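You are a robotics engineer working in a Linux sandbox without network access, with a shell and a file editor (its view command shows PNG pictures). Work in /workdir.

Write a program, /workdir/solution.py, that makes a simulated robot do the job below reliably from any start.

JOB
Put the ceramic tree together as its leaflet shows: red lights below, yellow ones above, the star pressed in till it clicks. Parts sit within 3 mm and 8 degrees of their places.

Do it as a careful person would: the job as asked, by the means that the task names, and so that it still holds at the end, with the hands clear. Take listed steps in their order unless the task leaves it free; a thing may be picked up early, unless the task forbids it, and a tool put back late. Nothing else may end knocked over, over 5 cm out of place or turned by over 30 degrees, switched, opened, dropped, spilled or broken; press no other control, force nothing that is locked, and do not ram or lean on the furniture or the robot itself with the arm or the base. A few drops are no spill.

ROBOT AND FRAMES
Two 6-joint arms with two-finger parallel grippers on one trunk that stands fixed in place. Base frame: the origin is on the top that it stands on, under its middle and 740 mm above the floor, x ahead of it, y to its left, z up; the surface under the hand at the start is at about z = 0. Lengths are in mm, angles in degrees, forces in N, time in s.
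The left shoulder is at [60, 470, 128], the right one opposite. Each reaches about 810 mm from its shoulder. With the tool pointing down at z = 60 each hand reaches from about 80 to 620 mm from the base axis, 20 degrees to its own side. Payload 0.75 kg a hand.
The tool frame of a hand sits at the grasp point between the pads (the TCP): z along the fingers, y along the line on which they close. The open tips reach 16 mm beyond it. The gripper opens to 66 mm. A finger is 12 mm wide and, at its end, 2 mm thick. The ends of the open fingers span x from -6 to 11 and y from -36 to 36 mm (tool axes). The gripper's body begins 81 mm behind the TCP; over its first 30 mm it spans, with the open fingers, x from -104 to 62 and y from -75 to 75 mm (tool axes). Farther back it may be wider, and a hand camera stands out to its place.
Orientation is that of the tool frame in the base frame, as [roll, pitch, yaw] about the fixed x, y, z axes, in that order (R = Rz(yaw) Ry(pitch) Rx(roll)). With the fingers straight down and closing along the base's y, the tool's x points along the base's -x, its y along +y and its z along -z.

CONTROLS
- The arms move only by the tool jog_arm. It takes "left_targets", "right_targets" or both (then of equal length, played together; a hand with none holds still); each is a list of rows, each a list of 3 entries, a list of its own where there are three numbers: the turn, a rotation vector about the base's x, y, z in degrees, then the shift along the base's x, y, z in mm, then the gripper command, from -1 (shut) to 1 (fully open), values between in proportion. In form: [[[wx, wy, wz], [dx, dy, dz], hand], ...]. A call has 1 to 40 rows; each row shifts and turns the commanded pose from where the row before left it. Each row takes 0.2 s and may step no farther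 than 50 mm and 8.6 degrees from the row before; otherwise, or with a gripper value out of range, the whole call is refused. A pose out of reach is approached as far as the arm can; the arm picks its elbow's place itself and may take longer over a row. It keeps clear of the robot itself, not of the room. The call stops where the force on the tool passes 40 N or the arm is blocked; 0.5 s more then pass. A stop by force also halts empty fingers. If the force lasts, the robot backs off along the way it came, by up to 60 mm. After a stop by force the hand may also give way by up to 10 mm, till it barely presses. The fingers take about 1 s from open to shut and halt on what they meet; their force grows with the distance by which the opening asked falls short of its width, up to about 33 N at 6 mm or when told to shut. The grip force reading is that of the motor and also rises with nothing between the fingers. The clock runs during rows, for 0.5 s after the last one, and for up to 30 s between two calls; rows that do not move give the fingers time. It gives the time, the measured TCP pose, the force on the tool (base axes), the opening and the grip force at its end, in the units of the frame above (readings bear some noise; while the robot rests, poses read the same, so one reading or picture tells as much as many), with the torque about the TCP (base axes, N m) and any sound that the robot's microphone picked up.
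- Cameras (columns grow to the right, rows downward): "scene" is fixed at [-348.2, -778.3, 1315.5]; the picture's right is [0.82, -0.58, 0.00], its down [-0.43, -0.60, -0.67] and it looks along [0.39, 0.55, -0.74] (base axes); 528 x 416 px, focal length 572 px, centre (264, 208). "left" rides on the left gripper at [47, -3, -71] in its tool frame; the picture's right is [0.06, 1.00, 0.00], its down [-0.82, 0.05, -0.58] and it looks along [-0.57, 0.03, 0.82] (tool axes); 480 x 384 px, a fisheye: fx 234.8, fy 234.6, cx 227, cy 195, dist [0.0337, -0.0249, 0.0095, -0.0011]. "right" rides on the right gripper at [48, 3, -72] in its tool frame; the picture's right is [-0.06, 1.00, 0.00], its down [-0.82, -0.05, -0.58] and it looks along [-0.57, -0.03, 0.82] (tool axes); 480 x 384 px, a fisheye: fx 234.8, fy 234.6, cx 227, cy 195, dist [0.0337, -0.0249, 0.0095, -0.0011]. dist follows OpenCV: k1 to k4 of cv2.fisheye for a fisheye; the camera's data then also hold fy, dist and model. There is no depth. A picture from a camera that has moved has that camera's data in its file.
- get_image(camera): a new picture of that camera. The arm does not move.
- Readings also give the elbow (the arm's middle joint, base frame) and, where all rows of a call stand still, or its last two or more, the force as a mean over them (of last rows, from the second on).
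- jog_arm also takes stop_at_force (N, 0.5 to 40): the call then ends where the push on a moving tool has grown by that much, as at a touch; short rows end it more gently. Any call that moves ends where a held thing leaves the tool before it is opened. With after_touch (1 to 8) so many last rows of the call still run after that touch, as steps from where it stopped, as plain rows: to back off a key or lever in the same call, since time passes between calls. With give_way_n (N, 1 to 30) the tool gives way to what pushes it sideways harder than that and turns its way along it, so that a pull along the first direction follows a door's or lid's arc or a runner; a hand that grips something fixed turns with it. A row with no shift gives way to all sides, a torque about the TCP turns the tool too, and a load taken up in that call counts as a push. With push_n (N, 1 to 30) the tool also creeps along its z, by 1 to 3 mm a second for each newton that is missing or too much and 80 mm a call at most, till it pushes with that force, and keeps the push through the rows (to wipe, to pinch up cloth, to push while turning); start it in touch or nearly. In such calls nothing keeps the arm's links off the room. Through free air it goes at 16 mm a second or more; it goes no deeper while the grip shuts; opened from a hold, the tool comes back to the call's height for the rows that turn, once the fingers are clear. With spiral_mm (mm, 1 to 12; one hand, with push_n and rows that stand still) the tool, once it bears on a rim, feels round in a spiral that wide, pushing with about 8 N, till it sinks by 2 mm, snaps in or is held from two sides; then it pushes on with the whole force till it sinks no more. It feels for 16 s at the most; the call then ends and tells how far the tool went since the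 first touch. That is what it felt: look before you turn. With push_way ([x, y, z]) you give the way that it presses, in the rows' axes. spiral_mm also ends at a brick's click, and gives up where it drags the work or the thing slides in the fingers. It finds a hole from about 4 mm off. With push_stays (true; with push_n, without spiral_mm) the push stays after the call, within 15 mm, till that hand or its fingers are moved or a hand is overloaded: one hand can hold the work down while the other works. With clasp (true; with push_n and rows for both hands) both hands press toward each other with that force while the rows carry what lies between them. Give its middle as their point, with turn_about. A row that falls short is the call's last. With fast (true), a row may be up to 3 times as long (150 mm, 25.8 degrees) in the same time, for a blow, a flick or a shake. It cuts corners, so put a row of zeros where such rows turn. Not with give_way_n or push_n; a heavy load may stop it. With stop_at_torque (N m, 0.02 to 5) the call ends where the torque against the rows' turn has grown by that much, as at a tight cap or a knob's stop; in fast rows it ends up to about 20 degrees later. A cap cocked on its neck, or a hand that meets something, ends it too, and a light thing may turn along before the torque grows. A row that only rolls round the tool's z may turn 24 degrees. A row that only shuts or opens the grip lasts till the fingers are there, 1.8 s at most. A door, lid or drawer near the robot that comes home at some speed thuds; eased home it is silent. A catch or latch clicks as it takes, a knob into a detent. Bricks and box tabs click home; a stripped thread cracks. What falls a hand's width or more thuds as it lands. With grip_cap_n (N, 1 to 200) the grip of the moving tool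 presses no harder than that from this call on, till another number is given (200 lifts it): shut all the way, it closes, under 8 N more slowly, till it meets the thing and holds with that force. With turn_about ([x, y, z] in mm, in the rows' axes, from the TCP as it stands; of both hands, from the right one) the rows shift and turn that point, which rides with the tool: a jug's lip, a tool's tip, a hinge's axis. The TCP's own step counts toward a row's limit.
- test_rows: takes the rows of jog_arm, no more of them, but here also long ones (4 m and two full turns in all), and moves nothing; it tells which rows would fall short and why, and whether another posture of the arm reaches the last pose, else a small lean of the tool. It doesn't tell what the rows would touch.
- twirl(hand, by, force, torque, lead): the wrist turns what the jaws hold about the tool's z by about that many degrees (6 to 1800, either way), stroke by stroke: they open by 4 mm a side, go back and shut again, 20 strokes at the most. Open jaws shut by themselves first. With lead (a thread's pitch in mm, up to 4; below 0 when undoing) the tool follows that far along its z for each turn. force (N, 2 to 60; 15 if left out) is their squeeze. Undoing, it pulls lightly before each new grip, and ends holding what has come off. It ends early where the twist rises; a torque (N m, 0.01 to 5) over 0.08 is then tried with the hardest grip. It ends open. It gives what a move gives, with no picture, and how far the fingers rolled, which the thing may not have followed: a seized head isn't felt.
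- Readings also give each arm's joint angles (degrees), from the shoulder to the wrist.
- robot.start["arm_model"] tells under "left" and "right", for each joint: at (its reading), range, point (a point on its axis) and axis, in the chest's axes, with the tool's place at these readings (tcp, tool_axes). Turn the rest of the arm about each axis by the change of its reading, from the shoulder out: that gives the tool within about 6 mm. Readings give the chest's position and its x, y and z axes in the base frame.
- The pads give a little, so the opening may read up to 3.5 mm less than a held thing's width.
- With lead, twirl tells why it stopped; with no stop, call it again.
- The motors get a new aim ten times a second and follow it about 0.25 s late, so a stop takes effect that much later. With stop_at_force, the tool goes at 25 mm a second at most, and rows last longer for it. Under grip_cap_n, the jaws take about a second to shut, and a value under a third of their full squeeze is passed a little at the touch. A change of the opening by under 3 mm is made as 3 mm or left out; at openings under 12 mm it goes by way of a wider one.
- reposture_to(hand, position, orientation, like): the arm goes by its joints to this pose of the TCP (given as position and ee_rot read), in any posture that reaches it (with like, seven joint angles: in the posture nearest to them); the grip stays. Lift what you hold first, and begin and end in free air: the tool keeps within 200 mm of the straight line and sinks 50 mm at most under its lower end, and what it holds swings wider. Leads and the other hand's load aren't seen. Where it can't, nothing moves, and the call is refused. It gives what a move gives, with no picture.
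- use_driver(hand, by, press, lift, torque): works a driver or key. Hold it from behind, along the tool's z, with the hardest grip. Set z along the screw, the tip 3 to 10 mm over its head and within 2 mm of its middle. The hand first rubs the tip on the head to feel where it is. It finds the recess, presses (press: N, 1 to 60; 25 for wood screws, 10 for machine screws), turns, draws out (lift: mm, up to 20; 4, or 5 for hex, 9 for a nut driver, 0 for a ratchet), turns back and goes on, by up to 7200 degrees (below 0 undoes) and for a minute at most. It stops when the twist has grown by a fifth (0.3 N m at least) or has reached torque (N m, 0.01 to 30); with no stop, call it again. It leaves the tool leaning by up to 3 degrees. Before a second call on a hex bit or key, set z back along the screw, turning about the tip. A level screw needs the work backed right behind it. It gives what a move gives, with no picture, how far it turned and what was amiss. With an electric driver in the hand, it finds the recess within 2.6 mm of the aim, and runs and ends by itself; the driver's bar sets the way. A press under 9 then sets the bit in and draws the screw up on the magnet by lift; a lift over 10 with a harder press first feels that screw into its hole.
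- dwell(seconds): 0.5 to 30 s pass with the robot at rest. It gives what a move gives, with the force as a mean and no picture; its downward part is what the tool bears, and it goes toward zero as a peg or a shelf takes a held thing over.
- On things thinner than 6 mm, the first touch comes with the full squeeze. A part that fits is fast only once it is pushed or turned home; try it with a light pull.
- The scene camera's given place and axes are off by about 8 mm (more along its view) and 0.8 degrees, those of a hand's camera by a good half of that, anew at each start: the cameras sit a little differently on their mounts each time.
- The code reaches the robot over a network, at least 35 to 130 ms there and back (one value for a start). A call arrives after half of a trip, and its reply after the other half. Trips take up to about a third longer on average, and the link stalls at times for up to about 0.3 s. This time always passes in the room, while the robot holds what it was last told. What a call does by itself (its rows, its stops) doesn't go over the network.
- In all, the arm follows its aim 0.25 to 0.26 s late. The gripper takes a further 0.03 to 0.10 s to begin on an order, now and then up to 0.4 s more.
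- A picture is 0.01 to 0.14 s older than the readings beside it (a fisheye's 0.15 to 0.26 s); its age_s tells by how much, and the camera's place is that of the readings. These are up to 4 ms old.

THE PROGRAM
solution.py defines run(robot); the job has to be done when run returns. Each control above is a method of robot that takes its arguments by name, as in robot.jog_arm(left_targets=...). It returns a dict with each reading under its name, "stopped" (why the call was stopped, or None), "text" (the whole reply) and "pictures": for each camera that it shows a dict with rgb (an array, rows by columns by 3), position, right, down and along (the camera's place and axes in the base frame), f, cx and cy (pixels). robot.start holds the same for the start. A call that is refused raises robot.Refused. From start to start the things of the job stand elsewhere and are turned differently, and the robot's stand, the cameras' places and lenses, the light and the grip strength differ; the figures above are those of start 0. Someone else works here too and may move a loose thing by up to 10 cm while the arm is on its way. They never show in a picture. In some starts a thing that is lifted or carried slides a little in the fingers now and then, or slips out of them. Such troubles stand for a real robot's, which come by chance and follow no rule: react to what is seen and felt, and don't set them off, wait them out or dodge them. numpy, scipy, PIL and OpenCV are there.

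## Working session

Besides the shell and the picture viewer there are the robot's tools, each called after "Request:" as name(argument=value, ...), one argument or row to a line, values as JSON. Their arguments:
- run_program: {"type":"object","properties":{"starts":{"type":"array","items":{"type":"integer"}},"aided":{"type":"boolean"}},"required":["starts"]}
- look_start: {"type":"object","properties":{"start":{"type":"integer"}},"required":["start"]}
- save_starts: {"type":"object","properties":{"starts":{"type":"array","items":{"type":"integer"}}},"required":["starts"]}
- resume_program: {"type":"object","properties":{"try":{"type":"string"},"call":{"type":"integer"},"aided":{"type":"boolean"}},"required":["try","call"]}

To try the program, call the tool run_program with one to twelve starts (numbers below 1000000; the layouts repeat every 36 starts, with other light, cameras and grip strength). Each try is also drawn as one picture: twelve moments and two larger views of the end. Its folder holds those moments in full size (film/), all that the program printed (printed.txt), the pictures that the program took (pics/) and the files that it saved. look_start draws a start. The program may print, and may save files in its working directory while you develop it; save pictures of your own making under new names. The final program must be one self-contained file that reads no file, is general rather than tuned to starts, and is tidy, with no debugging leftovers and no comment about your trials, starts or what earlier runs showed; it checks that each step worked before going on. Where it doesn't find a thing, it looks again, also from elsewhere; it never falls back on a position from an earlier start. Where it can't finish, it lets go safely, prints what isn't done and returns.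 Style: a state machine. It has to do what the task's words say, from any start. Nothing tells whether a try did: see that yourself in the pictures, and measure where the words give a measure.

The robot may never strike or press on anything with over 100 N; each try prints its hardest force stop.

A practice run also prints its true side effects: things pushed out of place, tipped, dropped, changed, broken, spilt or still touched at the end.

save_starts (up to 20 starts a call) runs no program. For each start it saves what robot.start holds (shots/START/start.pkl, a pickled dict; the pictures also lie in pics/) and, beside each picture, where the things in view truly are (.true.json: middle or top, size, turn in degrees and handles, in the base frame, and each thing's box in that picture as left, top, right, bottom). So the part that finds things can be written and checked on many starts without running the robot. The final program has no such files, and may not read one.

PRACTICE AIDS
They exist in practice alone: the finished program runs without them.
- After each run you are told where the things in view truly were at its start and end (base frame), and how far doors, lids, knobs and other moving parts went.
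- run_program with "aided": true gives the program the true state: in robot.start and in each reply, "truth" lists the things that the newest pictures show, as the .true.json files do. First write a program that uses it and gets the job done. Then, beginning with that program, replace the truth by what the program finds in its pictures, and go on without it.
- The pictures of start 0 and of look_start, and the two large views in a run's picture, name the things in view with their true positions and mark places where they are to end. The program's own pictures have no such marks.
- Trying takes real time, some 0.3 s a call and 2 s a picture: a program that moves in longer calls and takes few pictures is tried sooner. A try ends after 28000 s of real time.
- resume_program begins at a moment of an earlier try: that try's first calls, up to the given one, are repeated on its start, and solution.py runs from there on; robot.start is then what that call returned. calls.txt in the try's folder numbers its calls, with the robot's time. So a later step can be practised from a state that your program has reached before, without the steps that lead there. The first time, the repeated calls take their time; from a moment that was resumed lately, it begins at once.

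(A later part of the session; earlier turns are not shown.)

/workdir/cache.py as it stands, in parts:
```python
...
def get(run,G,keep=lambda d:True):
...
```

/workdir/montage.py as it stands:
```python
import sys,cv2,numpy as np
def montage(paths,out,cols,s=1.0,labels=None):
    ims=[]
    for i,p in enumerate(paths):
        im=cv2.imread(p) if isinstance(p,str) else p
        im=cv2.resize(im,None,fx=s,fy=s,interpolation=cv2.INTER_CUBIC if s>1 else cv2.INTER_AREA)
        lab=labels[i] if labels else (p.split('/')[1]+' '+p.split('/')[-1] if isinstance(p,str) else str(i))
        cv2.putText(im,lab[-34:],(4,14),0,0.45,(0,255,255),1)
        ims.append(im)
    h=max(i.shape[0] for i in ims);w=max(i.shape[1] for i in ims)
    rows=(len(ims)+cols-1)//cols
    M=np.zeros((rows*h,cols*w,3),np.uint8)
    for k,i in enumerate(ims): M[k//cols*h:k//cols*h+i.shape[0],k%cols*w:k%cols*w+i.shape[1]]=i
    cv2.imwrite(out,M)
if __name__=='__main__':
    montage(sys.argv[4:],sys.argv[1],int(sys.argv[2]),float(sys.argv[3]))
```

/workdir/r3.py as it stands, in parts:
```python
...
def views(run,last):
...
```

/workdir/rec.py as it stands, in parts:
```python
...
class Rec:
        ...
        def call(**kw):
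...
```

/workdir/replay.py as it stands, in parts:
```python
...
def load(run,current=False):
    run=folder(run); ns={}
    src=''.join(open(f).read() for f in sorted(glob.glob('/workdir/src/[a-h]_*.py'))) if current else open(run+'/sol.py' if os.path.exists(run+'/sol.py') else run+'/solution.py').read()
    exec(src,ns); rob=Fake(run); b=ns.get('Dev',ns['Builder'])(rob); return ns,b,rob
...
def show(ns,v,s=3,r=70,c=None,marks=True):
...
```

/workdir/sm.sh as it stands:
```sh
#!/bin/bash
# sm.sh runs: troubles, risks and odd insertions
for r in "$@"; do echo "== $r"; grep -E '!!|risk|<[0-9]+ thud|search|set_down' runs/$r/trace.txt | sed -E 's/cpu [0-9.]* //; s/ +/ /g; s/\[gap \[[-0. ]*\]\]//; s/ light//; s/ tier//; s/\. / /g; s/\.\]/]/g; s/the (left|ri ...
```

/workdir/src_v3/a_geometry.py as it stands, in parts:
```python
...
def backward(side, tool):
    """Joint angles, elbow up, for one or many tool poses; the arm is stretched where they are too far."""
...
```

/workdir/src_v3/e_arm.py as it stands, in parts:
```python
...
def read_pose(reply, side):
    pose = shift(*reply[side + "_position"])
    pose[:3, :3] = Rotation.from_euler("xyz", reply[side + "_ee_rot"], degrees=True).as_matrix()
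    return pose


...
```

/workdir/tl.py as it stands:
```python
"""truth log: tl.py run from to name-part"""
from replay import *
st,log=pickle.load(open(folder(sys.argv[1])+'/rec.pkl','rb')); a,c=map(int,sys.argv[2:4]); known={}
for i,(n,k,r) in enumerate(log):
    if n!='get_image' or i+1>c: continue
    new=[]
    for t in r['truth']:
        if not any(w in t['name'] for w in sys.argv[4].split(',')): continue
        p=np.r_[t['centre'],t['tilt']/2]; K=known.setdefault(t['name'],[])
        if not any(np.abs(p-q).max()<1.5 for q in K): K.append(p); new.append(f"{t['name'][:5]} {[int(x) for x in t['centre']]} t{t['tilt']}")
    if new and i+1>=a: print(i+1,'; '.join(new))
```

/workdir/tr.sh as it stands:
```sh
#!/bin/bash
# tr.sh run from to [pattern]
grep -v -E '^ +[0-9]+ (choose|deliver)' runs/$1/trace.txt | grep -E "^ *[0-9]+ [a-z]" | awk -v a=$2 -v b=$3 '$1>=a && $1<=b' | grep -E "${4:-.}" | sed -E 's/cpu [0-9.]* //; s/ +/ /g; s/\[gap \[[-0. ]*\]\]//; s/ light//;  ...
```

```bash
cd /workdir; export OMP_NUM_THREADS=1 OPENBLAS_NUM_THREADS=1; head -8 runs/021_start13/trace.txt | cut -c1-200; python3 - <<'E'
import pickle
st,log=pickle.load(open('runs/021_start13/rec.pkl','rb'))
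for i in list(range(0,22)):
    n,k,r=log[i]
    if isinstance(r,str): print(i+1,r,[v[0] for v in k.values()]); continue
    if n=='get_image': continue
    s='left' if 'left_targets' in k else 'right'
    print(i+1,s,len(k.get(s+'_targets',[])),r.get(s+'_position'),r.get(s+'_ee_rot'),r.get(s+'_joint angles'),r.get('stopped'),r.get('heard'))
    if r.get('stopped'): print(r['text']); print(k)
E
./sm.sh 021_start10 021_start25 021_start34 021_start16 021_start29
```

```text
   1 survey    large tier   right cpu 0.0 cost 0.0 at [ 478. -204.  303.] !! the right arm stopped: stopped in row 40 (right hand): the arm was blo
   3 recover   large tier   right cpu 0.0 cost 0.0 at [ 478. -204.  303.] 
  19 survey    large tier   right cpu 0.5 cost 0.0 at [ 480. -203.  306.] 
  20 recover   large tier   right cpu 0.0 cost 0.0 at [ 480. -203.  306.] 
  21 survey    large tier   right cpu 0.0 cost 0.0 at [ 480. -203.  306.] 
  22 recover   large tier   right cpu 0.0 cost 0.0 at [ 480. -203.  306.] 
  23 survey    large tier   right cpu 0.0 cost 0.0 at [ 480. -203.  306.] 
  24 recover   large tier   right cpu 0.0 cost 0.0 at [ 480. -203.  306.] 
1 right 40 [478.4, -203.9, 303.1] [176.1, 4.8, 179.7] [32.2, 45.1, 0.0, 2.0, 0.9, 126.7, 32.8] stopped in row 40 (right hand): the arm was blocked; the commanded pose is now the measured one None
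clock: 9.1
left_position: [269.2, 230.4, 322.3]
left_ee_rot: [179.2, -0.5, 179.9]
left_wrist_force: [0.2, 1.2, 1.0]
left_mean force: [0.31, -0.38, 0.37]
left_moment: [-0.02, 0.04, -0.03]
left_opening: 65.9
left_finger_force: 0.0
left_joint angles: [48.9, -4.6, 0.0, 77.1, -0.1, 108.4, 48.7]
left_elbow: [82.9, 443.1, 432.0]
right_position: [478.4, -203.9, 303.1]
right_ee_rot: [176.1, 4.8, 179.7]
right_wrist_force: [-4.6, -3.4, -4.5]
right_mean force: [-5.6, -3.27, -8.0]
right_moment: [-0.07, 0.11, 0.02]
right_opening: 65.9
right_finger_force: 0.1
right_joint angles: [32.2, 45.1, 0.0, 2.0, 0.9, 126.7, 32.8]
right_elbow: [274.9, -333.9, 298.1]
right joints allow a turn about the tool's z of: [0.0, 0.0]
chest position: [0.1, 0.1, 127.8]
chest axes: [[1.0, 0.0, 0.0], [0.0, 1.0, 0.0], [0.0, 0.0, 1.0]]
stops so far: 1
stopped in row 40 (right hand): the arm was blocked; the commanded pose is now the measured one
{'right_targets': [[[-1.3, 0.6, 0.0], [-0.4, -0.9, -8.3], 1.0], [[-1.2, 0.6, -0.0], [-0.5, -1.1, -7.0], 1.0], [[-1.2, 0.6, -0.0], [-0.7, -1.3, -7.4], 1.0], [[-1.3, 0.6, 0.0], [-0.7, -1.6, -7.9], 1.0], [[-1.5, 0.7, 0.0], [-1.0, -2.0, -8.8], 1.0], [[-1.6, 0.8, 0.0], [-1.3, -2.6, -9.7], 1.0], [[-1.8, 0.8, 0.0], [-1.5, -3.3, -10.8], 1.0], [[-2.0, 1.0, -0.0], [-2.0, -4.1, -11.8], 1.0], [[-2.2, 1.1, -0.0], [-2.5, -5.1, -12.9], 1.0], [[-0.1, 0.3, 0.0], [4.4, -7.3, 4.2], 1.0], [[1.1, -0.1, -0.0], [11.4, -8.4, 9.6], 1.0], [[1.1, 0.1, -0.1], [11.7, -9.5, 10.4], 1.0], [[1.2, -0.2, -0.0], [12.4, -11.1, 11.1], 1.0], [[1.3, -0.3, -0.1], [12.8, -12.7, 11.9], 1.0], [[1.3, -0.3, -0.0], [12.7, -14.2, 12.4], 1.0], [[1.3, -0.5, -0.1], [12.5, -15.8, 12.9], 1.0], [[1.4, -0.6, -0.0], [12.0, -17.4, 13.2], 1.0], [[1.3, -0.8, -0.0], [11.2, -18.9, 13.6], 1.0], [[1.3, -0.8, -0.1], [10.1, -20.2, 13.6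], 1.0], [[1.2, -1.1, 0.0], [8.8, -21.4, 13.6], 1.0], [[1.2, -1.1, 0.0], [7.3, -22.3, 13.4], 1.0], [[1.0, -1.3, 0.0], [5.7, -23.0, 13.1], 1.0], [[1.0, -1.4, -0.0], [3.8, -23.2, 12.7], 1.0], [[0.7, -1.5, -0.0], [2.1, -23.3, 12.1], 1.0], [[0.4, -0.9, -0.0], [-0.5, -24.1, 7.6], 1.0], [[-0.1, -0.4, -0.0], [-3.2, -24.6, 2.8], 1.0], [[-0.0, -0.4, -0.1], [-4.9, -23.3, 1.9], 1.0], [[-0.1, -0.4, 0.0], [-6.4, -21.8, 1.1], 1.0], [[-0.2, -0.4, -0.0], [-7.4, -20.1, 0.3], 1.0], [[-0.1, -0.3, -0.1], [-8.3, -18.2, -0.4], 1.0], [[-0.2, -0.4, 0.0], [-8.8, -16.4, -1.0], 1.0], [[-0.2, -0.3, -0.0], [-8.9, -14.4, -1.4], 1.0], [[-0.2, -0.2, -0.0], [-8.9, -12.6, -1.8], 1.0], [[-0.1, -0.3, -0.1], [-8.6, -11.0, -2.1], 1.0], [[-0.2, -0.2, 0.0], [-8.2, -9.3, -2.1], 1.0], [[-0.2, -0.2, -0.0], [-7.6, -8.1, -2.2], 1.0], [[-0.2, -0.2, -0.0], [-7.1, -6.9, -2.2], 1.0], [[-0.1, -0.2, -0.1], [-6.6, -5.9, -2.2], 1.0], [[0, 0, 0], [0, 0, 0], 1.0], [[0, 0, 0], [0, 0, 0], 1.0]]}
2 right 2 [478.4, -203.9, 303.1] [176.1, 4.8, 179.7] [32.2, 45.1, 0.0, 2.1, 0.9, 126.7, 32.8] None None
3 right 3 [478.4, -203.9, 303.2] [176.1, 4.9, 179.7] [32.2, 45.1, 0.0, 2.1, 0.9, 126.7, 32.8] None None
4 right 30 [480.1, -202.6, 305.9] [175.5, 5.7, 179.6] [32.2, 44.5, 0.0, 2.6, 0.9, 125.6, 32.8] None None
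5 left 6 [281.6, 171.1, 288.5] [179.8, 7.7, 179.9] [56.9, 0.7, 0.0, 77.9, -6.5, 97.3, 55.7] None None
7 left 9 [370.4, 169.1, 288.6] [179.7, 29.9, 179.5] [55.0, 2.0, 0.0, 81.2, -24.6, 79.7, 55.3] None None
9 left 40 [309.2, 130.0, 280.1] [-178.6, 10.4, 55.4] [48.8, 12.7, 0.0, 64.1, 10.6, 101.9, -73.6] None None
11 left 20 [339.8, 329.1, 282.2] [179.6, 1.0, 14.8] [26.1, -7.6, 0.0, 88.3, 1.0, 99.8, -139.0] None None
13 left 40 [289.1, 457.1, 289.7] [177.9, 5.4, 158.7] [3.5, -27.0, 0.0, 104.3, -0.4, 97.0, -17.7] None None
14 left 13 [281.2, 472.0, 292.6] [179.6, 8.2, 179.9] [-0.1, -30.0, 0.0, 106.0, -0.4, 95.9, -0.2] None None
16 left 10 [369.9, 469.3, 285.5] [-180.0, 29.0, 179.9] [0.1, -27.3, 0.0, 110.0, 0.0, 68.3, -0.1] None None
18 left 10 [301.3, 499.1, 309.4] [-180.0, 8.2, -179.9] [-7.8, -25.1, 0.0, 99.2, 1.1, 97.8, -7.5] None None
19 row 1 steps farther than a row can; nothing moved [[[0.8, 6.7, 0.4], [32.0, 179.2, -68.6], 1.0]]
20 row 1 steps farther than a row can; nothing moved [[[-1.5, 10.5, 0.3], [28.4, 177.0, -88.7], 1.0]]
21 row 1 steps farther than a row can; nothing moved [[[0.8, 6.7, 0.4], [32.0, 179.2, -68.6], 1.0]]
22 row 1 steps farther than a row can; nothing moved [[[-1.5, 10.5, 0.3], [28.4, 177.0, -88.7], 1.0]]
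== 021_start10
 58 set_down large left cost 6.1 at [525 493 114] 
 301 insert yellow left cost 3.2 at [326 176 140] [in 4.4 moved None] !! the stem missed the socket
 320 insert yellow left cost 3.2 at [325 175 138] [in 2.5 moved [2.5 0.8 0.1]] [in 9.3 moved None] !! the stem missed the socket
 337 insert yellow left cost 3.2 at [326 176 140] [in 4.8 moved None] !! the stem missed the socket
 351 insert yellow left cost 3.2 at [325 176 140] [in 4.4 moved None] !! the stem missed the socket
 377 insert yellow left cost 3.2 at [329 181 144] [in 4.0 moved [ 1.3 0.3 -1.3]] [in 5.5 moved [ 2.4 0.3 -2.7]] !! the stem missed the socket
 396 insert yellow left cost 3.2 at [321 173 139] [in 3.3 moved [ 3.7 1.3 -5.5]] !! the stem missed the socket
 414 insert yellow left cost 3.2 at [328 177 142] [in 3.4 moved [ 1.2 0.6 -2.7]] !! the stem missed the socket
 430 insert yellow left cost 3.2 at [328 179 145] [in 2.0 moved [ 0.3 0.2 -0.3]] !! the stem missed the socket
 524 insert yellow right cost 3.2 at [250 102 150] [in 3.7 moved [ 0.2 -0.1 -0.3]] [in 3.4 moved [ 0.2 -0.2 -0.2]] !! the stem missed the socket
 539 insert yellow right cost 3.2 at [249 98 137] [in 5.8 moved [-0.7 -0.9 -2.1]] !! the stem missed the socket
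0.3:2.0/3.0 0.6:2.1/2.6 0.3:2.1/1.6 0.3:2.1/0.5 1.4:2.0/1.9 1.5:2.0/1.8 1.4:2.0/0.6 0.3:1.9/3.3 0.6:2.6/3.0 
== 021_start25
 60 stack large left cost 0.0 at [262 215 147] !! it came to rest 11 mm above its seat
 100 insert red left cost 1.8 at [250 134 104] !! cannot tell how it lies in the fingers
 114 set_down red left cost 1.8 at [379 503 75] 
0.2:2.0/2.5 0.7:2.0/2.5 0.5:2.1/2.2 0.2:2.1/1.7 1.3:2.1/1.9 1.3:2.0/2.1 0.7:2.0/3.2 1.0:2.3/1.8 0.6:3.3/4.5 
== 021_start34
 353 set_down yellow right cost 7.1 at [124 90 73] 
 416 set_down yellow right cost 10.0 at [ 140 -106 77] 
0.2:2.0/0.4 0.7:2.0/0.5 0.3:1.7/-2.5 0.2:1.5/1.7 1.3:1.5/1.8 0.6:2.0/3.0 0.5:1.6/4.4 0.3:1.9/1.4 1.3:3.1/3.8 
== 021_start16
 150 set_down red left cost 10.1 at [379 410 62] 
0.3:2.0/-0.2 0.2:2.0/6.8 0.3:2.1/1.6 1.3:2.1/1.6 0.2:1.9/9.0 0.7:2.1/1.7 0.1:2.1/10.5 1.4:2.1/1.9 0.8:3.1/4.6 
== 021_start29
 467 set_down star right cost 6.8 at [145 -55 65] 
0.5:2.0/2.7 0.5:2.1/2.3 0.5:2.1/1.4 0.5:2.0/2.6 0.2:2.1/1.5 0.7:2.1/1.6 0.2:2.0/1.4 0.2:2.0/4.1 0.5:3.2/4.8 
```

```bash
cd /workdir; export OMP_NUM_THREADS=1 OPENBLAS_NUM_THREADS=1; python3 - <<'E'
from dev import *
for i in range(36):
    st=pickle.load(open(f'shots/{i}/start.pkl','rb')); s=f'{i} '
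    for side in ('left','right'):
        q=backward(side,read_pose(st,side)); r=np.array(st[side+'_joint angles'])
        s+=f" | {np.round(st[side+'_position'])} q2,3,5 {q[[1,2,4]].round()} read {r[[1,3,5]].round()}"
    print(s)
print(st['arm_model']['right'])
E
```

```text
0  | [365. 201. 220.] q2,3,5 [10. 79. 92.] read [10. 79. 92.] | [340. -95. 219.] q2,3,5 [23. 59. 98.] read [23. 59. 98.]
1  | [318. 272. 273.] q2,3,5 [-6. 88. 98.] read [-6. 88. 98.] | [350. -44. 219.] q2,3,5 [ 38.  34. 109.] read [ 38.  34. 109.]
2  | [386. 400. 264.] q2,3,5 [-4. 88. 97.] read [-4. 88. 97.] | [289.  -3. 218.] q2,3,5 [ 41.  29. 111.] read [ 41.  30. 111.]
3  | [370. 193. 220.] q2,3,5 [12. 76. 93.] read [12. 76. 93.] | [ 320. -148.  220.] q2,3,5 [11. 77. 93.] read [11. 77. 93.]
4  | [351. 227. 220.] q2,3,5 [ 4. 86. 90.] read [ 4. 86. 90.] | [345. -74. 219.] q2,3,5 [ 29.  51. 102.] read [ 29.  51. 102.]
5  | [298. 190. 292.] q2,3,5 [  3.  74. 104.] read [  4.  74. 104.] | [ 333. -116.  219.] q2,3,5 [18. 67. 95.] read [18. 67. 96.]
6  | [324. 496. 337.] q2,3,5 [-14.  84. 111.] read [-14.  84. 111.] | [ 396. -470.  203.] q2,3,5 [-4. 99. 85.] read [-4. 99. 86.]
7  | [336. 248. 263.] q2,3,5 [-0. 84. 97.] read [-0. 84. 97.] | [351. -39. 220.] q2,3,5 [ 41.  29. 111.] read [ 41.  29. 111.]
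8  | [320. 150. 274.] q2,3,5 [ 12.  65. 103.] read [ 12.  65. 104.] | [338. -99. 218.] q2,3,5 [22. 61. 98.] read [22. 61. 98.]
9  | [338. 100. 219.] q2,3,5 [22. 62. 97.] read [22. 62. 97.] | [ 317. -154.  220.] q2,3,5 [10. 79. 92.] read [10. 79. 92.]
10  | [332. 315. 313.] q2,3,5 [ -6.  81. 106.] read [ -6.  81. 106.] | [347. -64. 218.] q2,3,5 [ 32.  46. 104.] read [ 32.  46. 104.]
11  | [295. 297. 337.] q2,3,5 [ -9.  79. 111.] read [ -9.  79. 111.] | [289.  -1. 218.] q2,3,5 [ 42.  28. 112.] read [ 42.  27. 112.]
12  | [314. 277. 314.] q2,3,5 [ -5.  79. 106.] read [ -5.  79. 106.] | [ 396. -469.  203.] q2,3,5 [-4. 99. 85.] read [-4. 99. 85.]
13  | [269. 230. 322.] q2,3,5 [ -5.  77. 108.] read [ -5.  77. 108.] | [289.   7. 217.] q2,3,5 [ 48.  16. 117.] read [ 51.  10. 120.]
14  | [288.  12. 219.] q2,3,5 [ 37.  36. 108.] read [ 37.  36. 108.] | [ 322. -267.  270.] q2,3,5 [-4. 87. 98.] read [-4. 87. 98.]
15  | [280. 380. 330.] q2,3,5 [-19.  90. 110.] read [-19.  90. 110.] | [ 396. -470.  203.] q2,3,5 [-4. 99. 85.] read [-4. 99. 86.]
16  | [389. 429. 255.] q2,3,5 [-5. 90. 95.] read [-4. 90. 95.] | [ 396. -469.  204.] q2,3,5 [-4. 99. 85.] read [-4. 99. 86.]
17  | [350. 420. 275.] q2,3,5 [-11.  94.  99.] read [-11.  94.  99.] | [ 396. -470.  204.] q2,3,5 [-4. 99. 85.] read [-4. 99. 85.]
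18  | [320. 414. 308.] q2,3,5 [-16.  91. 105.] read [-16.  91. 105.] | [ 394. -469.  203.] q2,3,5 [-4. 99. 86.] read [-4. 99. 86.]
19  | [366. 200. 220.] q2,3,5 [10. 79. 92.] read [10. 79. 92.] | [ 337. -102.  219.] q2,3,5 [21. 62. 97.] read [22. 62. 97.]
20  | [321. 408. 290.] q2,3,5 [-16.  95. 102.] read [-16.  95. 102.] | [ 395. -470.  203.] q2,3,5 [-4. 99. 85.] read [-4. 99. 86.]
21  | [361. 209. 220.] q2,3,5 [ 8. 81. 92.] read [ 8. 81. 92.] | [ 330. -122.  248.] q2,3,5 [ 18.  62. 101.] read [ 18.  62. 101.]
22  | [286. 209. 319.] q2,3,5 [  0.  72. 109.] read [  0.  72. 109.] | [346. -70. 220.] q2,3,5 [ 30.  49. 103.] read [ 30.  49. 103.]
23  | [326. 135. 261.] q2,3,5 [ 15.  63. 102.] read [ 15.  63. 102.] | [ 330. -125.  258.] q2,3,5 [ 17.  61. 103.] read [ 18.  61. 103.]
24  | [341. 242. 251.] q2,3,5 [ 1. 84. 95.] read [ 1. 84. 95.] | [347. -67. 219.] q2,3,5 [ 31.  47. 103.] read [ 31.  47. 103.]
25  | [390. 310. 219.] q2,3,5 [ 2. 89. 90.] read [ 2. 89. 90.] | [352. -33. 218.] q2,3,5 [ 45.  22. 114.] read [ 45.  22. 114.]
26  | [357. 216. 220.] q2,3,5 [ 7. 83. 91.] read [ 7. 83. 91.] | [345. -72. 218.] q2,3,5 [ 29.  50. 102.] read [ 29.  50. 102.]
27  | [321. 147. 244.] q2,3,5 [12. 72. 97.] read [12. 72. 97.] | [275. -88. 274.] q2,3,5 [ 19.  56. 106.] read [ 19.  56. 106.]
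28  | [315. 159. 242.] q2,3,5 [ 9. 76. 96.] read [ 9. 76. 96.] | [ 338. -102.  219.] q2,3,5 [22. 62. 98.] read [22. 62. 98.]
29  | [346. 319. 304.] q2,3,5 [ -5.  81. 105.] read [ -5.  81. 105.] | [286. -34. 219.] q2,3,5 [ 30.  49. 102.] read [ 30.  49. 102.]
30  | [322. 145. 220.] q2,3,5 [12. 76. 93.] read [12. 76. 93.] | [ 316. -156.  263.] q2,3,5 [ 10.  70. 100.] read [ 10.  70. 101.]
31  | [300. 378. 246.] q2,3,5 [-19. 106.  93.] read [-19. 106.  94.] | [ 395. -470.  203.] q2,3,5 [-4. 99. 85.] read [-4. 99. 86.]
32  | [399. 326. 261.] q2,3,5 [ 3. 81. 98.] read [ 3. 80. 98.] | [350. -51. 219.] q2,3,5 [ 36.  38. 107.] read [ 36.  38. 107.]
33  | [348. 231. 221.] q2,3,5 [ 3. 87. 90.] read [ 4. 87. 90.] | [342. -87. 219.] q2,3,5 [ 25.  56. 100.] read [ 25.  56. 100.]
34  | [331. 120. 219.] q2,3,5 [17. 68. 95.] read [18. 68. 95.] | [ 324. -139.  219.] q2,3,5 [13. 75. 93.] read [13. 74. 93.]
35  | [336. 248. 221.] q2,3,5 [-1. 92. 89.] read [-1. 92. 89.] | [ 334. -112.  218.] q2,3,5 [19. 66. 96.] read [19. 66. 96.]
{'at': [52.52, 19.26, 0.0, 65.68, 0.07, 96.01, 52.3], 'range': [[-175.0, 175.0], [-104.0, 70.0], [0.0, 0.0], [2.0, 178.0], [-175.0, 175.0], [-105.0, 126.0], [-175.0, 175.0]], 'point': [[60.0, -470.0, -48.0], [60.0, -470.0, 0.0], [60.0, -470.0, 0.0], [154.4, -346.9, 263.6], [275.6, -188.8, 281.3], [336.3, -109.7, 290.1], [335.1, -111.0, 185.4]], 'axis': [[0.0, 0.0, 1.0], [-0.7936, 0.6085, 0.0], [0.0, 0.0, 0.0], [-0.7936, 0.6085, 0.0], [0.6061, 0.7905, 0.0883], [-0.7936, 0.6084, 0.0012], [-0.011, -0.0123, -0.9999]], 'slides': [False, False, False, False, False, False, False], 'tcp': [334.1, -112.2, 90.4], 'tool_axes': [[-0.9999, -0.0031, 0.0102], [-0.0032, 0.9999, -0.0123], [-0.0102, -0.0123, -0.9999]]}
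```

```bash
cd /workdir; export OMP_NUM_THREADS=1 OPENBLAS_NUM_THREADS=1; ./tr.sh 021_start10 262 560; python3 - <<'E'
import pickle,numpy as np
D=pickle.load(open('runs/021_start10/views.pkl','rb'))
print([(d['call'],d['by'][:3]) for d in D['views'] if 270<=d['call']<=560])
E
python3 tl.py 021_start10 270 560 yellow,medium | cut -c1-100 | paste -sd' ' | sed 's/yello/y/g; s/mediu/M/g'
```

```text
 272 stack medium left cost 0.6 at [290. 142. 197.] 
 273 check medium left cost 0.6 at [290. 142. 197.] [gap [-0.1 -1. 0.6 0.3 0.6 0.5]]
 275 inspect yellow left cost 3.2 at [177. 238. 82.] 
 287 grasp yellow left cost 3.2 at [165. 198. 78.] 
 301 insert yellow left cost 3.2 at [326. 176. 140.] [in 4.4 moved None] !! the stem missed the socket
 302 recover yellow left cost 3.2 at [325. 175. 170.] 
 320 insert yellow left cost 3.2 at [325. 175. 138.] [in 2.5 moved [2.5 0.8 0.1]] [in 9.3 moved None] !! the stem missed the socket
 321 recover yellow left cost 3.2 at [325. 174. 167.] 
 337 insert yellow left cost 3.2 at [326. 176. 140.] [in 4.8 moved None] !! the stem missed the socket
 338 recover yellow left cost 3.2 at [325. 176. 170.] 
 351 insert yellow left cost 3.2 at [325. 176. 140.] [in 4.4 moved None] !! the stem missed the socket
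 352 recover yellow left cost 3.2 at [324. 177. 170.] 
 377 insert yellow left cost 3.2 at [329. 181. 144.] [in 4.0 moved [ 1.3 0.3 -1.3]] [in 5.5 moved [ 2.4 0.3 -2.7]] !! the stem missed the socket
 378 recover yellow left cost 3.2 at [330. 181. 173.] 
 396 insert yellow left cost 3.2 at [321. 173. 139.] [in 3.3 moved [ 3.7 1.3 -5.5]] !! the stem missed the socket
 397 recover yellow left cost 3.2 at [321. 173. 168.] 
 414 insert yellow left cost 3.2 at [328. 177. 142.] [in 3.4 moved [ 1.2 0.6 -2.7]] !! the stem missed the socket
 415 recover yellow left cost 3.2 at [326. 177. 172.] 
 430 insert yellow left cost 3.2 at [328. 179. 145.] [in 2.0 moved [ 0.3 0.2 -0.3]] !! the stem missed the socket
 431 recover yellow left cost 3.2 at [328. 180. 175.] 
 451 insert yellow left cost 3.2 at [328. 177. 180.] [in 3.8 moved [ 0.6 -0.2 0.2]] [in 7.2 moved [ 0.3 -0.2 0.1]] [slope 1.4 range 2.0 seen 1.9]
 452 check yellow left cost 3.2 at [328. 177. 180.] [share 0.94]
 454 inspect yellow left cost 3.9 at [166. 4. 82.] 
 467 grasp yellow left cost 3.9 at [124. 8. 73.] 
 484 insert yellow left cost 3.9 at [250. 179. 182.] [in 4.5 moved [-0.4 0.1 -0.2]] [in 7.3 moved [-0.4 0.1 -0.2]] [slope 1.5 range 2.0 seen 1.8]
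 485 check yellow left cost 3.9 at [250. 179. 182.] [share 0.92]
 489 inspect yellow right cost 3.2 at [141. -1. 65.] 
 504 grasp yellow right cost 3.2 at [92. 9. 74.] 
 524 insert yellow right cost 3.2 at [250. 102. 150.] [in 3.7 moved [ 0.2 -0.1 -0.3]] [in 3.4 moved [ 0.2 -0.2 -0.2]] !! the stem missed the socket
 525 recover yellow right cost 3.2 at [249. 102. 179.] 
 539 insert yellow right cost 3.2 at [249. 98. 137.] [in 5.8 moved [-0.7 -0.9 -2.1]] !! the stem missed the socket
 540 recover yellow right cost 3.2 at [249. 95. 167.] 
[(273, 'che'), (275, 'loc'), (277, 'gra'), (287, 'gra'), (290, 'hov'), (293, 'hov'), (300, 'ins'), (304, 'hov'), (307, 'hov'), (316, 'ins'), (319, 'ins'), (323, 'hov'), (326, 'hov'), (336, 'ins'), (340, 'hov'), (343, 'hov'), (350, 'ins'), (355, 'hov'), (358, 'hov'), (372, 'ins'), (376, 'ins'), (380, 'hov'), (383, 'hov'), (395, 'ins'), (399, 'hov'), (402, 'hov'), (413, 'ins'), (417, 'hov'), (420, 'hov'), (429, 'ins'), (433, 'hov'), (436, 'hov'), (446, 'ins'), (448, 'ins'), (452, 'che'), (454, 'loc'), (457, 'gra'), (467, 'gra'), (469, 'hov'), (472, 'hov'), (479, 'ins'), (481, 'ins'), (485, 'che'), (489, 'loc'), (491, 'gra'), (504, 'gra'), (507, 'hov'), (510, 'hov'), (520, 'ins'), (523, 'ins'), (527, 'hov'), (530, 'hov'), (538, 'ins'), (542, 'hov'), (545, 'hov'), (557, 'ins'), (559, 'ins')]
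273 M [291, 136, 117] t0 287 y [169, 196, 66] t1 290 y [331, 172, 174] t1 293 y [332, 174, 144] t1 300 y [330, 173, 127] t2 304 y [332, 174, 176] t1 307 y [330, 176, 146] t1 316 M [292, 138, 119] t5; y [330, 172, 130] t0 319 y [329, 173, 123] t1 323 y [330, 175, 175] t1 350 y [328, 175, 127] t1 355 y [325, 175, 176] t1 358 y [328, 173, 146] t1 372 y [331, 176, 130] t1 380 y [327, 173, 177] t1 395 M [296, 140, 121] t12 399 y [329, 173, 177] t1 413 y [330, 174, 129] t1 417 y [330, 171, 177] t1 433 y [328, 172, 179] t1 448 y [328, 174, 125] t2 467 y [124, 4, 62] t1 469 y [253, 172, 178] t1 472 y [253, 174, 145] t1 479 y [254, 175, 128] t0 481 y [253, 175, 125] t0 485 y [253, 175, 122] t0 504 y [90, 8, 64] t1 507 y [252, 98, 174] t1 510 y [253, 99, 146] t0 520 y [252, 99, 129] t1 527 y [251, 101, 176] t0 530 y [252, 101, 149] t0 538 M [289, 135, 119] t5; y [252, 173, 124] t5; y [326, 171, 129] t5 542 y [252, 101, 180] t1 557 y [252, 100, 126] t1
```

```bash
cd /workdir; export OMP_NUM_THREADS=1 OPENBLAS_NUM_THREADS=1; cat > b1.py <<'E'
"""b1.py run r call...: pictures with overlays"""
from cache import *
G={'NOTES':[]}; exec(''.join(open(f).read() for f in sorted(glob.glob('src/[a-h]_*.py'))),G)
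run=sys.argv[1]; calls=list(map(int,sys.argv[3:])); r=int(sys.argv[2]); ims=[]; L=[]
for v in get(run,G,lambda d:d['call'] in calls):
    im=show(G,v,(3 if r<80 else 2) if r else 1,r,(227,190)); ims.append(im); L.append(str(v.call))
    if v.load: print(v.call,v.by,G['twist'](v.before).round(1),G['twist'](v.in_hand).round(1))
montage(ims,'tmp/a.png',3,1,L)
E
python3 b1.py 021_start10 0 290 293 300 316 319 446 510 520 523
```

```text
290 hover_over_socket [  14.8    0.    27.2  -39.3 -145.7   10.7] [  14.8    0.    27.2  -39.3 -145.7   10.7]
293 hover_over_socket [  14.8    0.    27.2  -39.3 -145.7   10.7] [  14.8    0.    27.2  -39.3 -145.7   10.7]
300 insert [  14.8    0.    27.2  -39.3 -145.7   10.7] [  14.8    0.    27.2  -39.3 -145.7   10.7]
316 insert [  14.8    0.    27.2  -39.3 -145.7   10.7] [  14.8    0.    27.2  -39.3 -145.7   10.7]
319 insert [  14.8    0.    27.2  -39.3 -145.7   10.7] [  14.8    0.    27.2  -39.3 -145.7   10.7]
446 insert [  14.9   -0.1   27.4  -39.3 -145.7   10.5] [  14.9   -0.1   27.4  -39.3 -145.7   10.5]
510 hover_over_socket [  13.6   -0.2   25.4 -167.8  -23.8   45.6] [  13.6   -0.1   25.2 -167.6  -24.3   45.7]
520 insert [  13.6   -0.1   25.2 -167.6  -24.3   45.7] [  13.6   -0.1   25.2 -167.6  -24.3   45.7]
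523 insert [  13.6   -0.1   25.2 -167.6  -24.3   45.7] [  13.6   -0.1   25.2 -167.6  -24.3   45.7]
```

View /workdir/tmp/a.png

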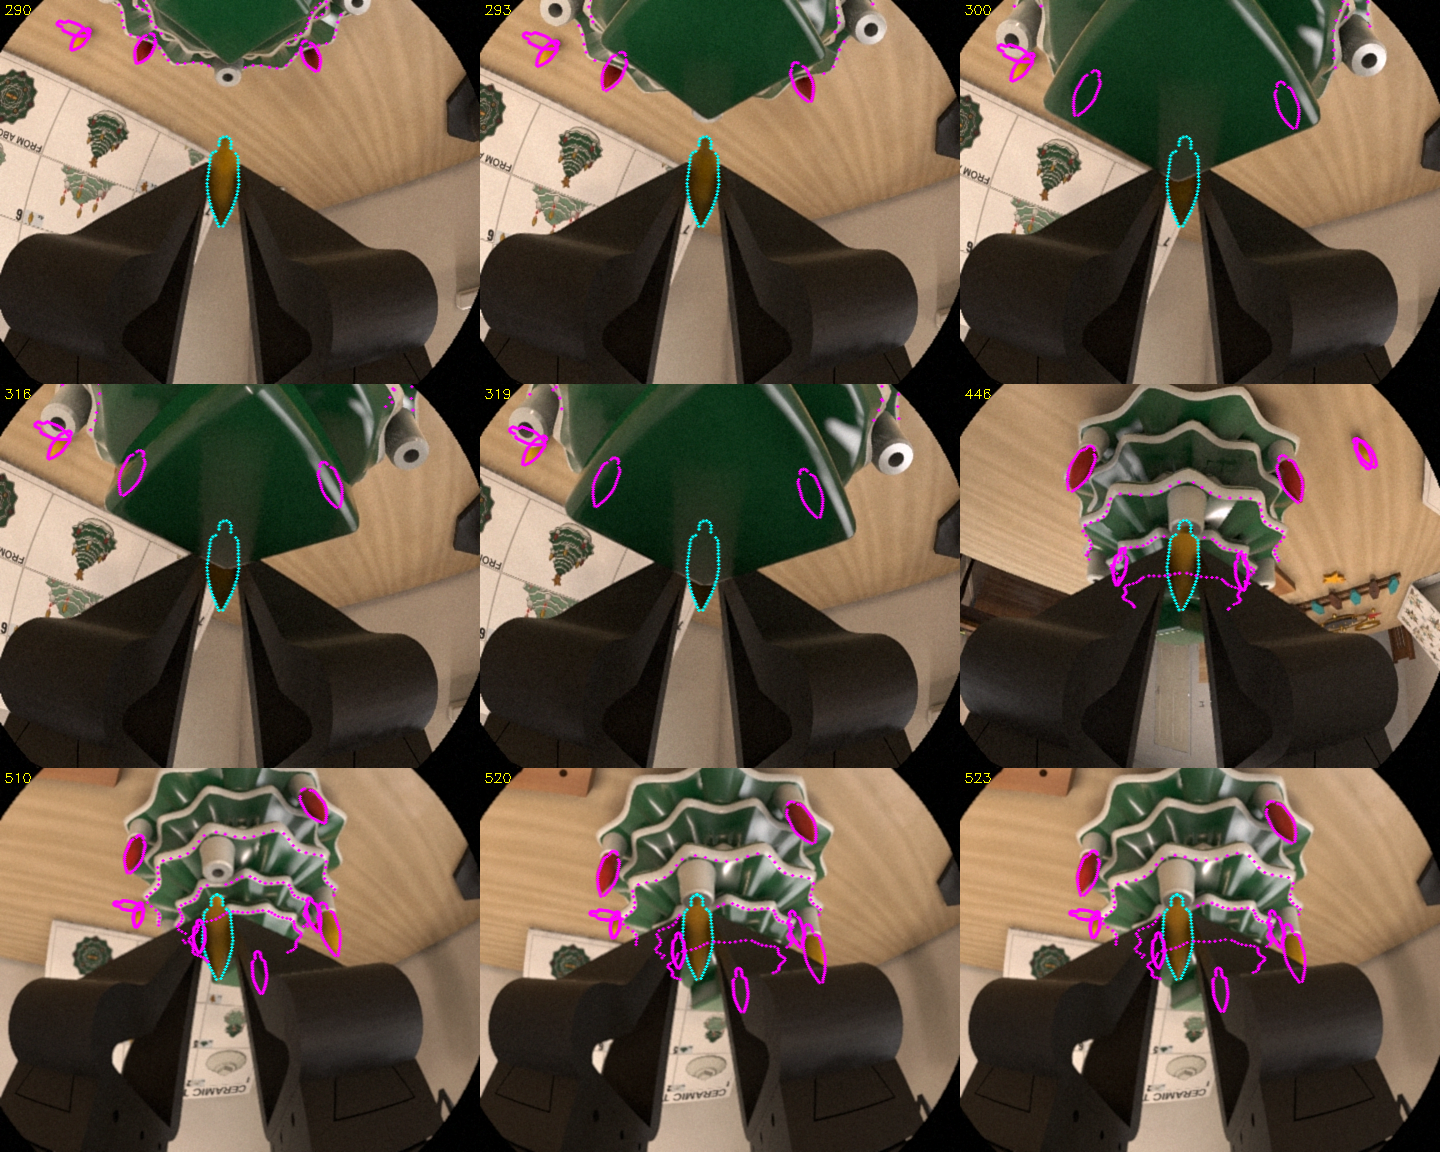

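```bash
cd /workdir; export OMP_NUM_THREADS=1 OPENBLAS_NUM_THREADS=1; cat > b5.py <<'E'
"""b5.py run from to: the calls"""
import pickle,sys,numpy as np
st,log=pickle.load(open(f'runs/{sys.argv[1]}/rec.pkl','rb'))
for i in range(int(sys.argv[2])-1,int(sys.argv[3])):
    n,k,r=log[i]
    if isinstance(r,str): print(i+1,r); continue
    if n=='get_image': print(i+1,'look'); continue
    s='left' if 'left_targets' in k or k.get('hand')=='left' else 'right'; rows=k.get(s+'_targets',[[[0]*3,[0]*3,0]])
    print(i+1,s[0],len(rows),np.sum([x[1] for x in rows],0).round(1),r[s+'_position'],r[s+'_ee_rot'],r[s+'_wrist_force'],r[s+'_opening'],(r.get('stopped') or '')[:60],r.get('heard') or '')
E
python3 b5.py 021_start10 511 539;  ./tr.sh 021_start25 20 130; python3 tl.py 021_start25 20 130 large,base,red | cut -c1-150;
```

```text
511 r 2 [-2.2 -1.3 14.2] [253.8, 101.5, 157.5] [-176.0, 32.7, -146.9] [1.5, 10.5, 1.1] 10.8  
512 r 2 [-1.3 -0.2 -2.7] [251.1, 101.0, 153.6] [-176.1, 33.0, -146.6] [1.5, 11.2, 1.1] 10.8  
513 r 2 [-0.1  0.1 -2. ] [251.1, 101.1, 153.1] [-176.2, 33.1, -146.7] [1.8, 11.3, 0.4] 10.8  
514 r 2 [ 0.7 -0.2 -1.9] [250.7, 100.1, 149.9] [-176.1, 33.0, -146.6] [2.7, 12.6, 1.7] 10.8  
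515 r 2 [ 1.4  0.2 -2.4] [251.0, 101.0, 150.5] [-176.3, 33.2, -146.6] [1.1, 9.8, 1.5] 10.8  
516 r 2 [-0.1  0.2 -8.2] [250.9, 101.1, 145.5] [-176.6, 33.4, -146.9] [1.1, 3.4, -0.6] 10.8  
517 r 2 [-0.2  0.3 -3.6] [251.1, 101.2, 144.5] [-176.6, 33.5, -147.0] [1.3, 7.1, 0.1] 10.8  
518 r 2 [ 0.1 -0.1 -1.3] [251.1, 101.2, 143.7] [-176.7, 33.5, -147.0] [1.3, 7.0, 1.8] 10.8  
519 r 2 [0.  0.  2.3] [251.1, 100.9, 143.7] [-176.6, 33.5, -147.0] [-0.4, -3.1, -3.0] 10.8  
520 look
521 r 2 [-0.3  0.2 -3.8] [251.1, 100.9, 143.9] [-176.6, 33.5, -147.0] [-0.1, -0.8, 0.2] 10.8  
522 r 2 [0. 0. 3.] [251.1, 101.0, 144.0] [-176.6, 33.5, -147.0] [-1.0, -5.0, -1.8] 10.8  
523 look
524 r 21 [ 0.   0.  11.4] [250.5, 101.3, 154.7] [-176.4, 33.5, -146.9] [-1.1, -5.3, -2.2] 10.8  
525 r 4 [ 0.3 -0.1 21. ] [250.6, 100.6, 183.2] [-176.2, 33.4, -147.5] [-1.7, -9.3, -3.2] 10.8  
526 r 10 [ 1.9 -2.8 16.7] [251.1, 102.0, 187.4] [-175.1, 31.5, -130.8] [2.9, 10.4, 2.5] 10.8  
527 look
528 r 4 [  1.3  -0.6 -25.9] [250.5, 99.9, 159.5] [-175.0, 31.3, -130.7] [1.5, 9.8, 1.2] 10.8  
529 r 2 [ 1.1  1.3 -6.3] [251.2, 101.7, 160.5] [-175.4, 31.8, -130.9] [1.0, 4.5, 0.9] 10.8  
530 look
531 r 2 [-4.2 -1.7  2.9] [250.9, 99.4, 157.1] [-175.3, 31.6, -131.0] [1.9, 11.0, 1.3] 10.8  
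532 r 2 [-0.5 -0.1 -3.3] [249.6, 99.3, 153.9] [-175.5, 31.5, -131.1] [1.8, 10.6, 1.6] 10.8  
533 r 2 [ 0.3 -0.2 -2.7] [249.7, 99.1, 151.5] [-175.5, 31.6, -131.0] [2.5, 10.4, 1.1] 10.8  
534 r 2 [ 0.4 -0.1 -2.8] [249.7, 99.3, 150.7] [-175.6, 31.7, -131.1] [1.9, 8.9, 1.0] 10.8  
535 r 2 [ 0.2 -0.1 -2.2] [249.7, 98.7, 147.4] [-175.5, 31.6, -131.0] [2.2, 8.9, 0.7] 10.8  
536 r 2 [ 1.2  0.  -8.5] [249.3, 98.3, 143.1] [-175.7, 32.0, -130.8] [1.4, 9.3, 1.9] 10.8  
537 r 2 [-2.4  0.7 -7.8] [249.5, 98.9, 139.7] [-176.0, 32.5, -131.3] [1.8, 7.3, 1.6] 10.8  
538 look
539 r 15 [0.  0.  7.8] [249.5, 97.6, 139.2] [-175.7, 32.3, -131.2] [1.4, 5.9, -2.0] 10.8  
 25 survey large right cost 0.0 at [301. -36. 269.] 
 30 inspect large left cost 0.0 at [238. 560. 142.] 
 43 grasp large left cost 0.0 at [308. 558. 109.] 
 60 stack large left cost 0.0 at [262. 215. 147.] !! it came to rest 11 mm above its seat
 61 recover large left cost 0.0 at [263. 214. 178.] 
 80 stack large left cost 0.0 at [259. 218. 150.] 
 81 check large left cost 0.0 at [259. 218. 150.] [gap [ 0. -0.2 -1.1 -0.4 -0.2 0.4]]
 83 inspect red left cost 1.8 at [358. 23. 83.] 
 95 grasp red left cost 1.8 at [333. 16. 70.] 
 100 insert red left cost 1.8 at [250. 134. 104.] !! cannot tell how it lies in the fingers
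 101 recover red left cost 1.8 at [250. 135. 134.] 
 114 set_down red left cost 1.8 at [379. 503. 75.] 
 117 inspect red left cost 2.1 at [343. -17. 61.] 
 130 grasp red left cost 2.1 at [312. -50. 67.] 
43 large [304, 564, 76] t1
45 large [295, 352, 114] t1
47 large [262, 217, 113] t0
63 large [246, 80, 112] t0
65 large [262, 214, 116] t0
81 large [262, 217, 69] t0
95 red p [334, 18, 61] t1
97 red p [247, 137, 127] t0
100 red p [249, 138, 95] t0
103 red p [373, 505, 66] t2
117 red p [377, 508, 19] t0
130 red p [319, -50, 62] t2
```

```bash
cd /workdir; export OMP_NUM_THREADS=1 OPENBLAS_NUM_THREADS=1; python3 b5.py 021_start25 46 80; python3 b1.py 021_start25 70 95 97 100 103; python3 - <<'E'
import pickle,numpy as np
st,log=pickle.load(open('runs/021_start25/rec.pkl','rb'))
for c in (45,47,63,65,81): print(c,[(t['name'][:9],t['centre'],t['tilt'],t.get('turn',t.get('yaw'))) for t in log[c-1][2]['truth'] if 'large' in t['name'] or 'base' in t['name']])
print(log[80][2]['truth'][0])
E
```

```text
46 l 13 [ -34.9 -134.1   -6.6] [259.2, 219.6, 147.0] [-179.6, 0.1, -12.9] [0.7, -1.7, 0.2] 33.6  
47 look
48 l 2 [ -0.5  -1.  -16.4] [258.5, 218.6, 131.0] [-179.7, -0.2, -12.9] [0.3, -1.1, 0.1] 33.6  
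49 l 2 [ 1.3  1.  -4.2] [258.6, 218.4, 126.8] [-179.6, -0.2, -12.9] [0.4, -0.4, -0.9] 33.6  
50 l 2 [ 0.4  0.3 -3. ] [258.7, 218.5, 124.4] [-179.6, -0.2, -12.9] [-0.6, -0.1, 0.7] 33.6  
51 l 2 [ 0.3  0.3 -2.5] [260.1, 219.7, 121.8] [-179.6, -0.2, -12.9] [-0.1, -0.7, -1.2] 33.6  
52 l 2 [-1.4 -1.1 -0.1] [260.2, 219.6, 121.1] [-179.5, -0.1, -12.9] [0.3, -0.6, -0.7] 33.6  
53 l 2 [-0.4 -0.4  0.7] [258.8, 218.8, 121.0] [-179.5, -0.1, -12.9] [-0.3, 1.0, -2.0] 33.6  
54 l 2 [ 1.2  0.9 -0.8] [258.8, 218.9, 120.2] [-179.5, 0.0, -12.9] [-0.4, 1.8, -0.9] 33.6  
55 l 2 [ 2.5 -2.8  4. ] [259.0, 218.8, 121.3] [-179.2, 0.3, -12.9] [-2.8, 3.6, -3.8] 33.6  
56 l 2 [ 1.2 -1.2 -3.5] [260.3, 217.3, 118.5] [-179.1, 0.5, -12.9] [-2.8, 2.9, -3.9] 33.6  
57 l 2 [-2.5  3.3 -5.2] [260.6, 216.9, 115.3] [-179.3, 0.1, -12.9] [1.2, -2.0, -0.9] 33.6  
58 l 2 [-0.7  0.2 -5.6] [260.3, 217.8, 114.8] [-179.6, -0.2, -12.9] [-0.9, 0.6, 12.1] 33.6  
59 l 2 [0.  0.  4.5] [260.2, 217.9, 114.7] [-179.6, -0.2, -12.9] [-0.1, -0.1, 1.1] 33.6  
60 l 4 [ 2.3 -3.  43.2] [261.0, 217.4, 147.5] [-179.7, -0.5, -12.8] [1.2, -0.2, -5.7] 33.6  
61 l 4 [-0.4  0.4 29.9] [262.0, 216.3, 178.5] [-179.7, -0.5, -12.8] [0.4, -0.7, -5.8] 33.6  
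62 l 11 [ -18.9 -136.3  -35.7] [243.6, 82.7, 146.6] [-179.5, -0.2, -21.8] [-2.6, 4.3, -4.9] 33.6  
63 look
64 l 13 [ 15.7 139.   -2.8] [259.0, 216.0, 150.4] [-179.5, -0.4, -13.4] [-1.2, -0.1, -0.8] 33.6  
65 look
66 l 4 [ -0.1   3.3 -19.6] [259.3, 219.9, 131.6] [-179.4, -0.5, -12.3] [-0.3, 0.5, -0.3] 33.6  
67 l 2 [-1.4 -1.4 -4.3] [258.8, 219.5, 126.8] [-179.4, -0.4, -12.3] [0.0, -0.3, -1.0] 33.6  
68 l 2 [ 0.5  0.1 -3.1] [258.5, 220.0, 124.6] [-179.4, -0.4, -12.3] [0.8, -1.4, -0.8] 33.6  
69 l 2 [ 0.5 -1.3 -1.6] [259.7, 218.9, 121.5] [-179.4, -0.3, -12.3] [-0.4, -0.5, -0.5] 33.6  
70 l 2 [-0.2  0.2  1.3] [259.6, 219.0, 121.3] [-179.3, -0.3, -12.3] [0.5, -1.5, -1.1] 33.6  
71 l 2 [-1.   0.6 -6.2] [258.6, 219.9, 117.2] [-179.4, -0.4, -12.3] [0.1, 0.1, 0.2] 33.6  
72 l 2 [ 1.6 -1.8 -2.2] [259.1, 219.0, 114.9] [-179.4, -0.3, -12.3] [0.2, 0.5, -1.6] 33.6  
73 l 2 [-1.2  2.2 -5.7] [258.8, 219.4, 110.7] [-179.5, -0.5, -12.4] [1.7, -1.8, 0.5] 33.6  
74 l 2 [ 0.1  0.2 -4.1] [258.7, 219.6, 106.9] [-179.5, -0.5, -12.4] [1.5, -1.8, -0.1] 33.6  
75 l 2 [ 0.1  0.2 -3.9] [258.7, 219.7, 103.1] [-179.6, -0.5, -12.4] [1.3, -0.9, 5.9] 33.6  
76 l 2 [-0.5 -0.4 -3.5] [259.0, 219.7, 102.9] [-179.7, -0.6, -12.4] [-0.2, 1.7, 14.2] 33.6  
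77 l 2 [0.  0.  4.1] [259.0, 219.7, 102.9] [-179.7, -0.6, -12.4] [-0.5, -0.1, 4.5] 33.6  
78 l 3 [0 0 0] [259.0, 219.7, 102.9] [-179.7, -0.7, -12.4] [0.8, -1.0, -0.1] 53.6  
79 l 5 [ 1.8 -1.9 55.3] [258.2, 220.5, 148.9] [-179.9, -1.0, -12.3] [0.4, -0.1, -2.2] 53.6  
80 l 3 [0 0 0] [257.8, 220.4, 149.9] [-179.9, -0.8, -12.3] [-1.1, 0.5, -2.6] 65.5  
95 grasp [   3.8   -0.    28.2 -178.4  -23.6   -1. ] [   4.3   -0.1   27.9 -178.1  -23.9   -0.5]
97 hover_over_socket [   4.3   -0.1   27.9 -178.1  -23.9   -0.5] [   4.3   -0.1   27.9 -178.1  -23.9   -0.5]
103 set_down [   4.3   -0.1   27.9 -178.1  -23.9   -0.5] [   4.3   -0.1   27.9 -178.1  -23.9   -0.5]
45 [('tree base', [262.0, 217.0, 26.0], 0, -100.0), ('large tre', [295.0, 352.0, 114.0], 1, 0.0)]
47 [('tree base', [262.0, 217.0, 26.0], 0, -100.0), ('large tre', [262.0, 217.0, 113.0], 0, -11.0)]
63 [('tree base', [262.0, 217.0, 26.0], 0, -100.0), ('large tre', [246.0, 80.0, 112.0], 0, -19.0)]
65 [('tree base', [262.0, 217.0, 26.0], 0, -100.0), ('large tre', [262.0, 214.0, 116.0], 0, -11.0)]
81 [('tree base', [262.0, 217.0, 26.0], 0, -100.0), ('large tre', [262.0, 217.0, 69.0], 0, -10.0)]
{'name': 'tree base', 'centre': [262.0, 217.0, 26.0], 'size': [131.0, 131.0, 51.0], 'yaw': -100.0, 'tilt': 0, 'foot_top_z': [0.0, 51.0]}
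```

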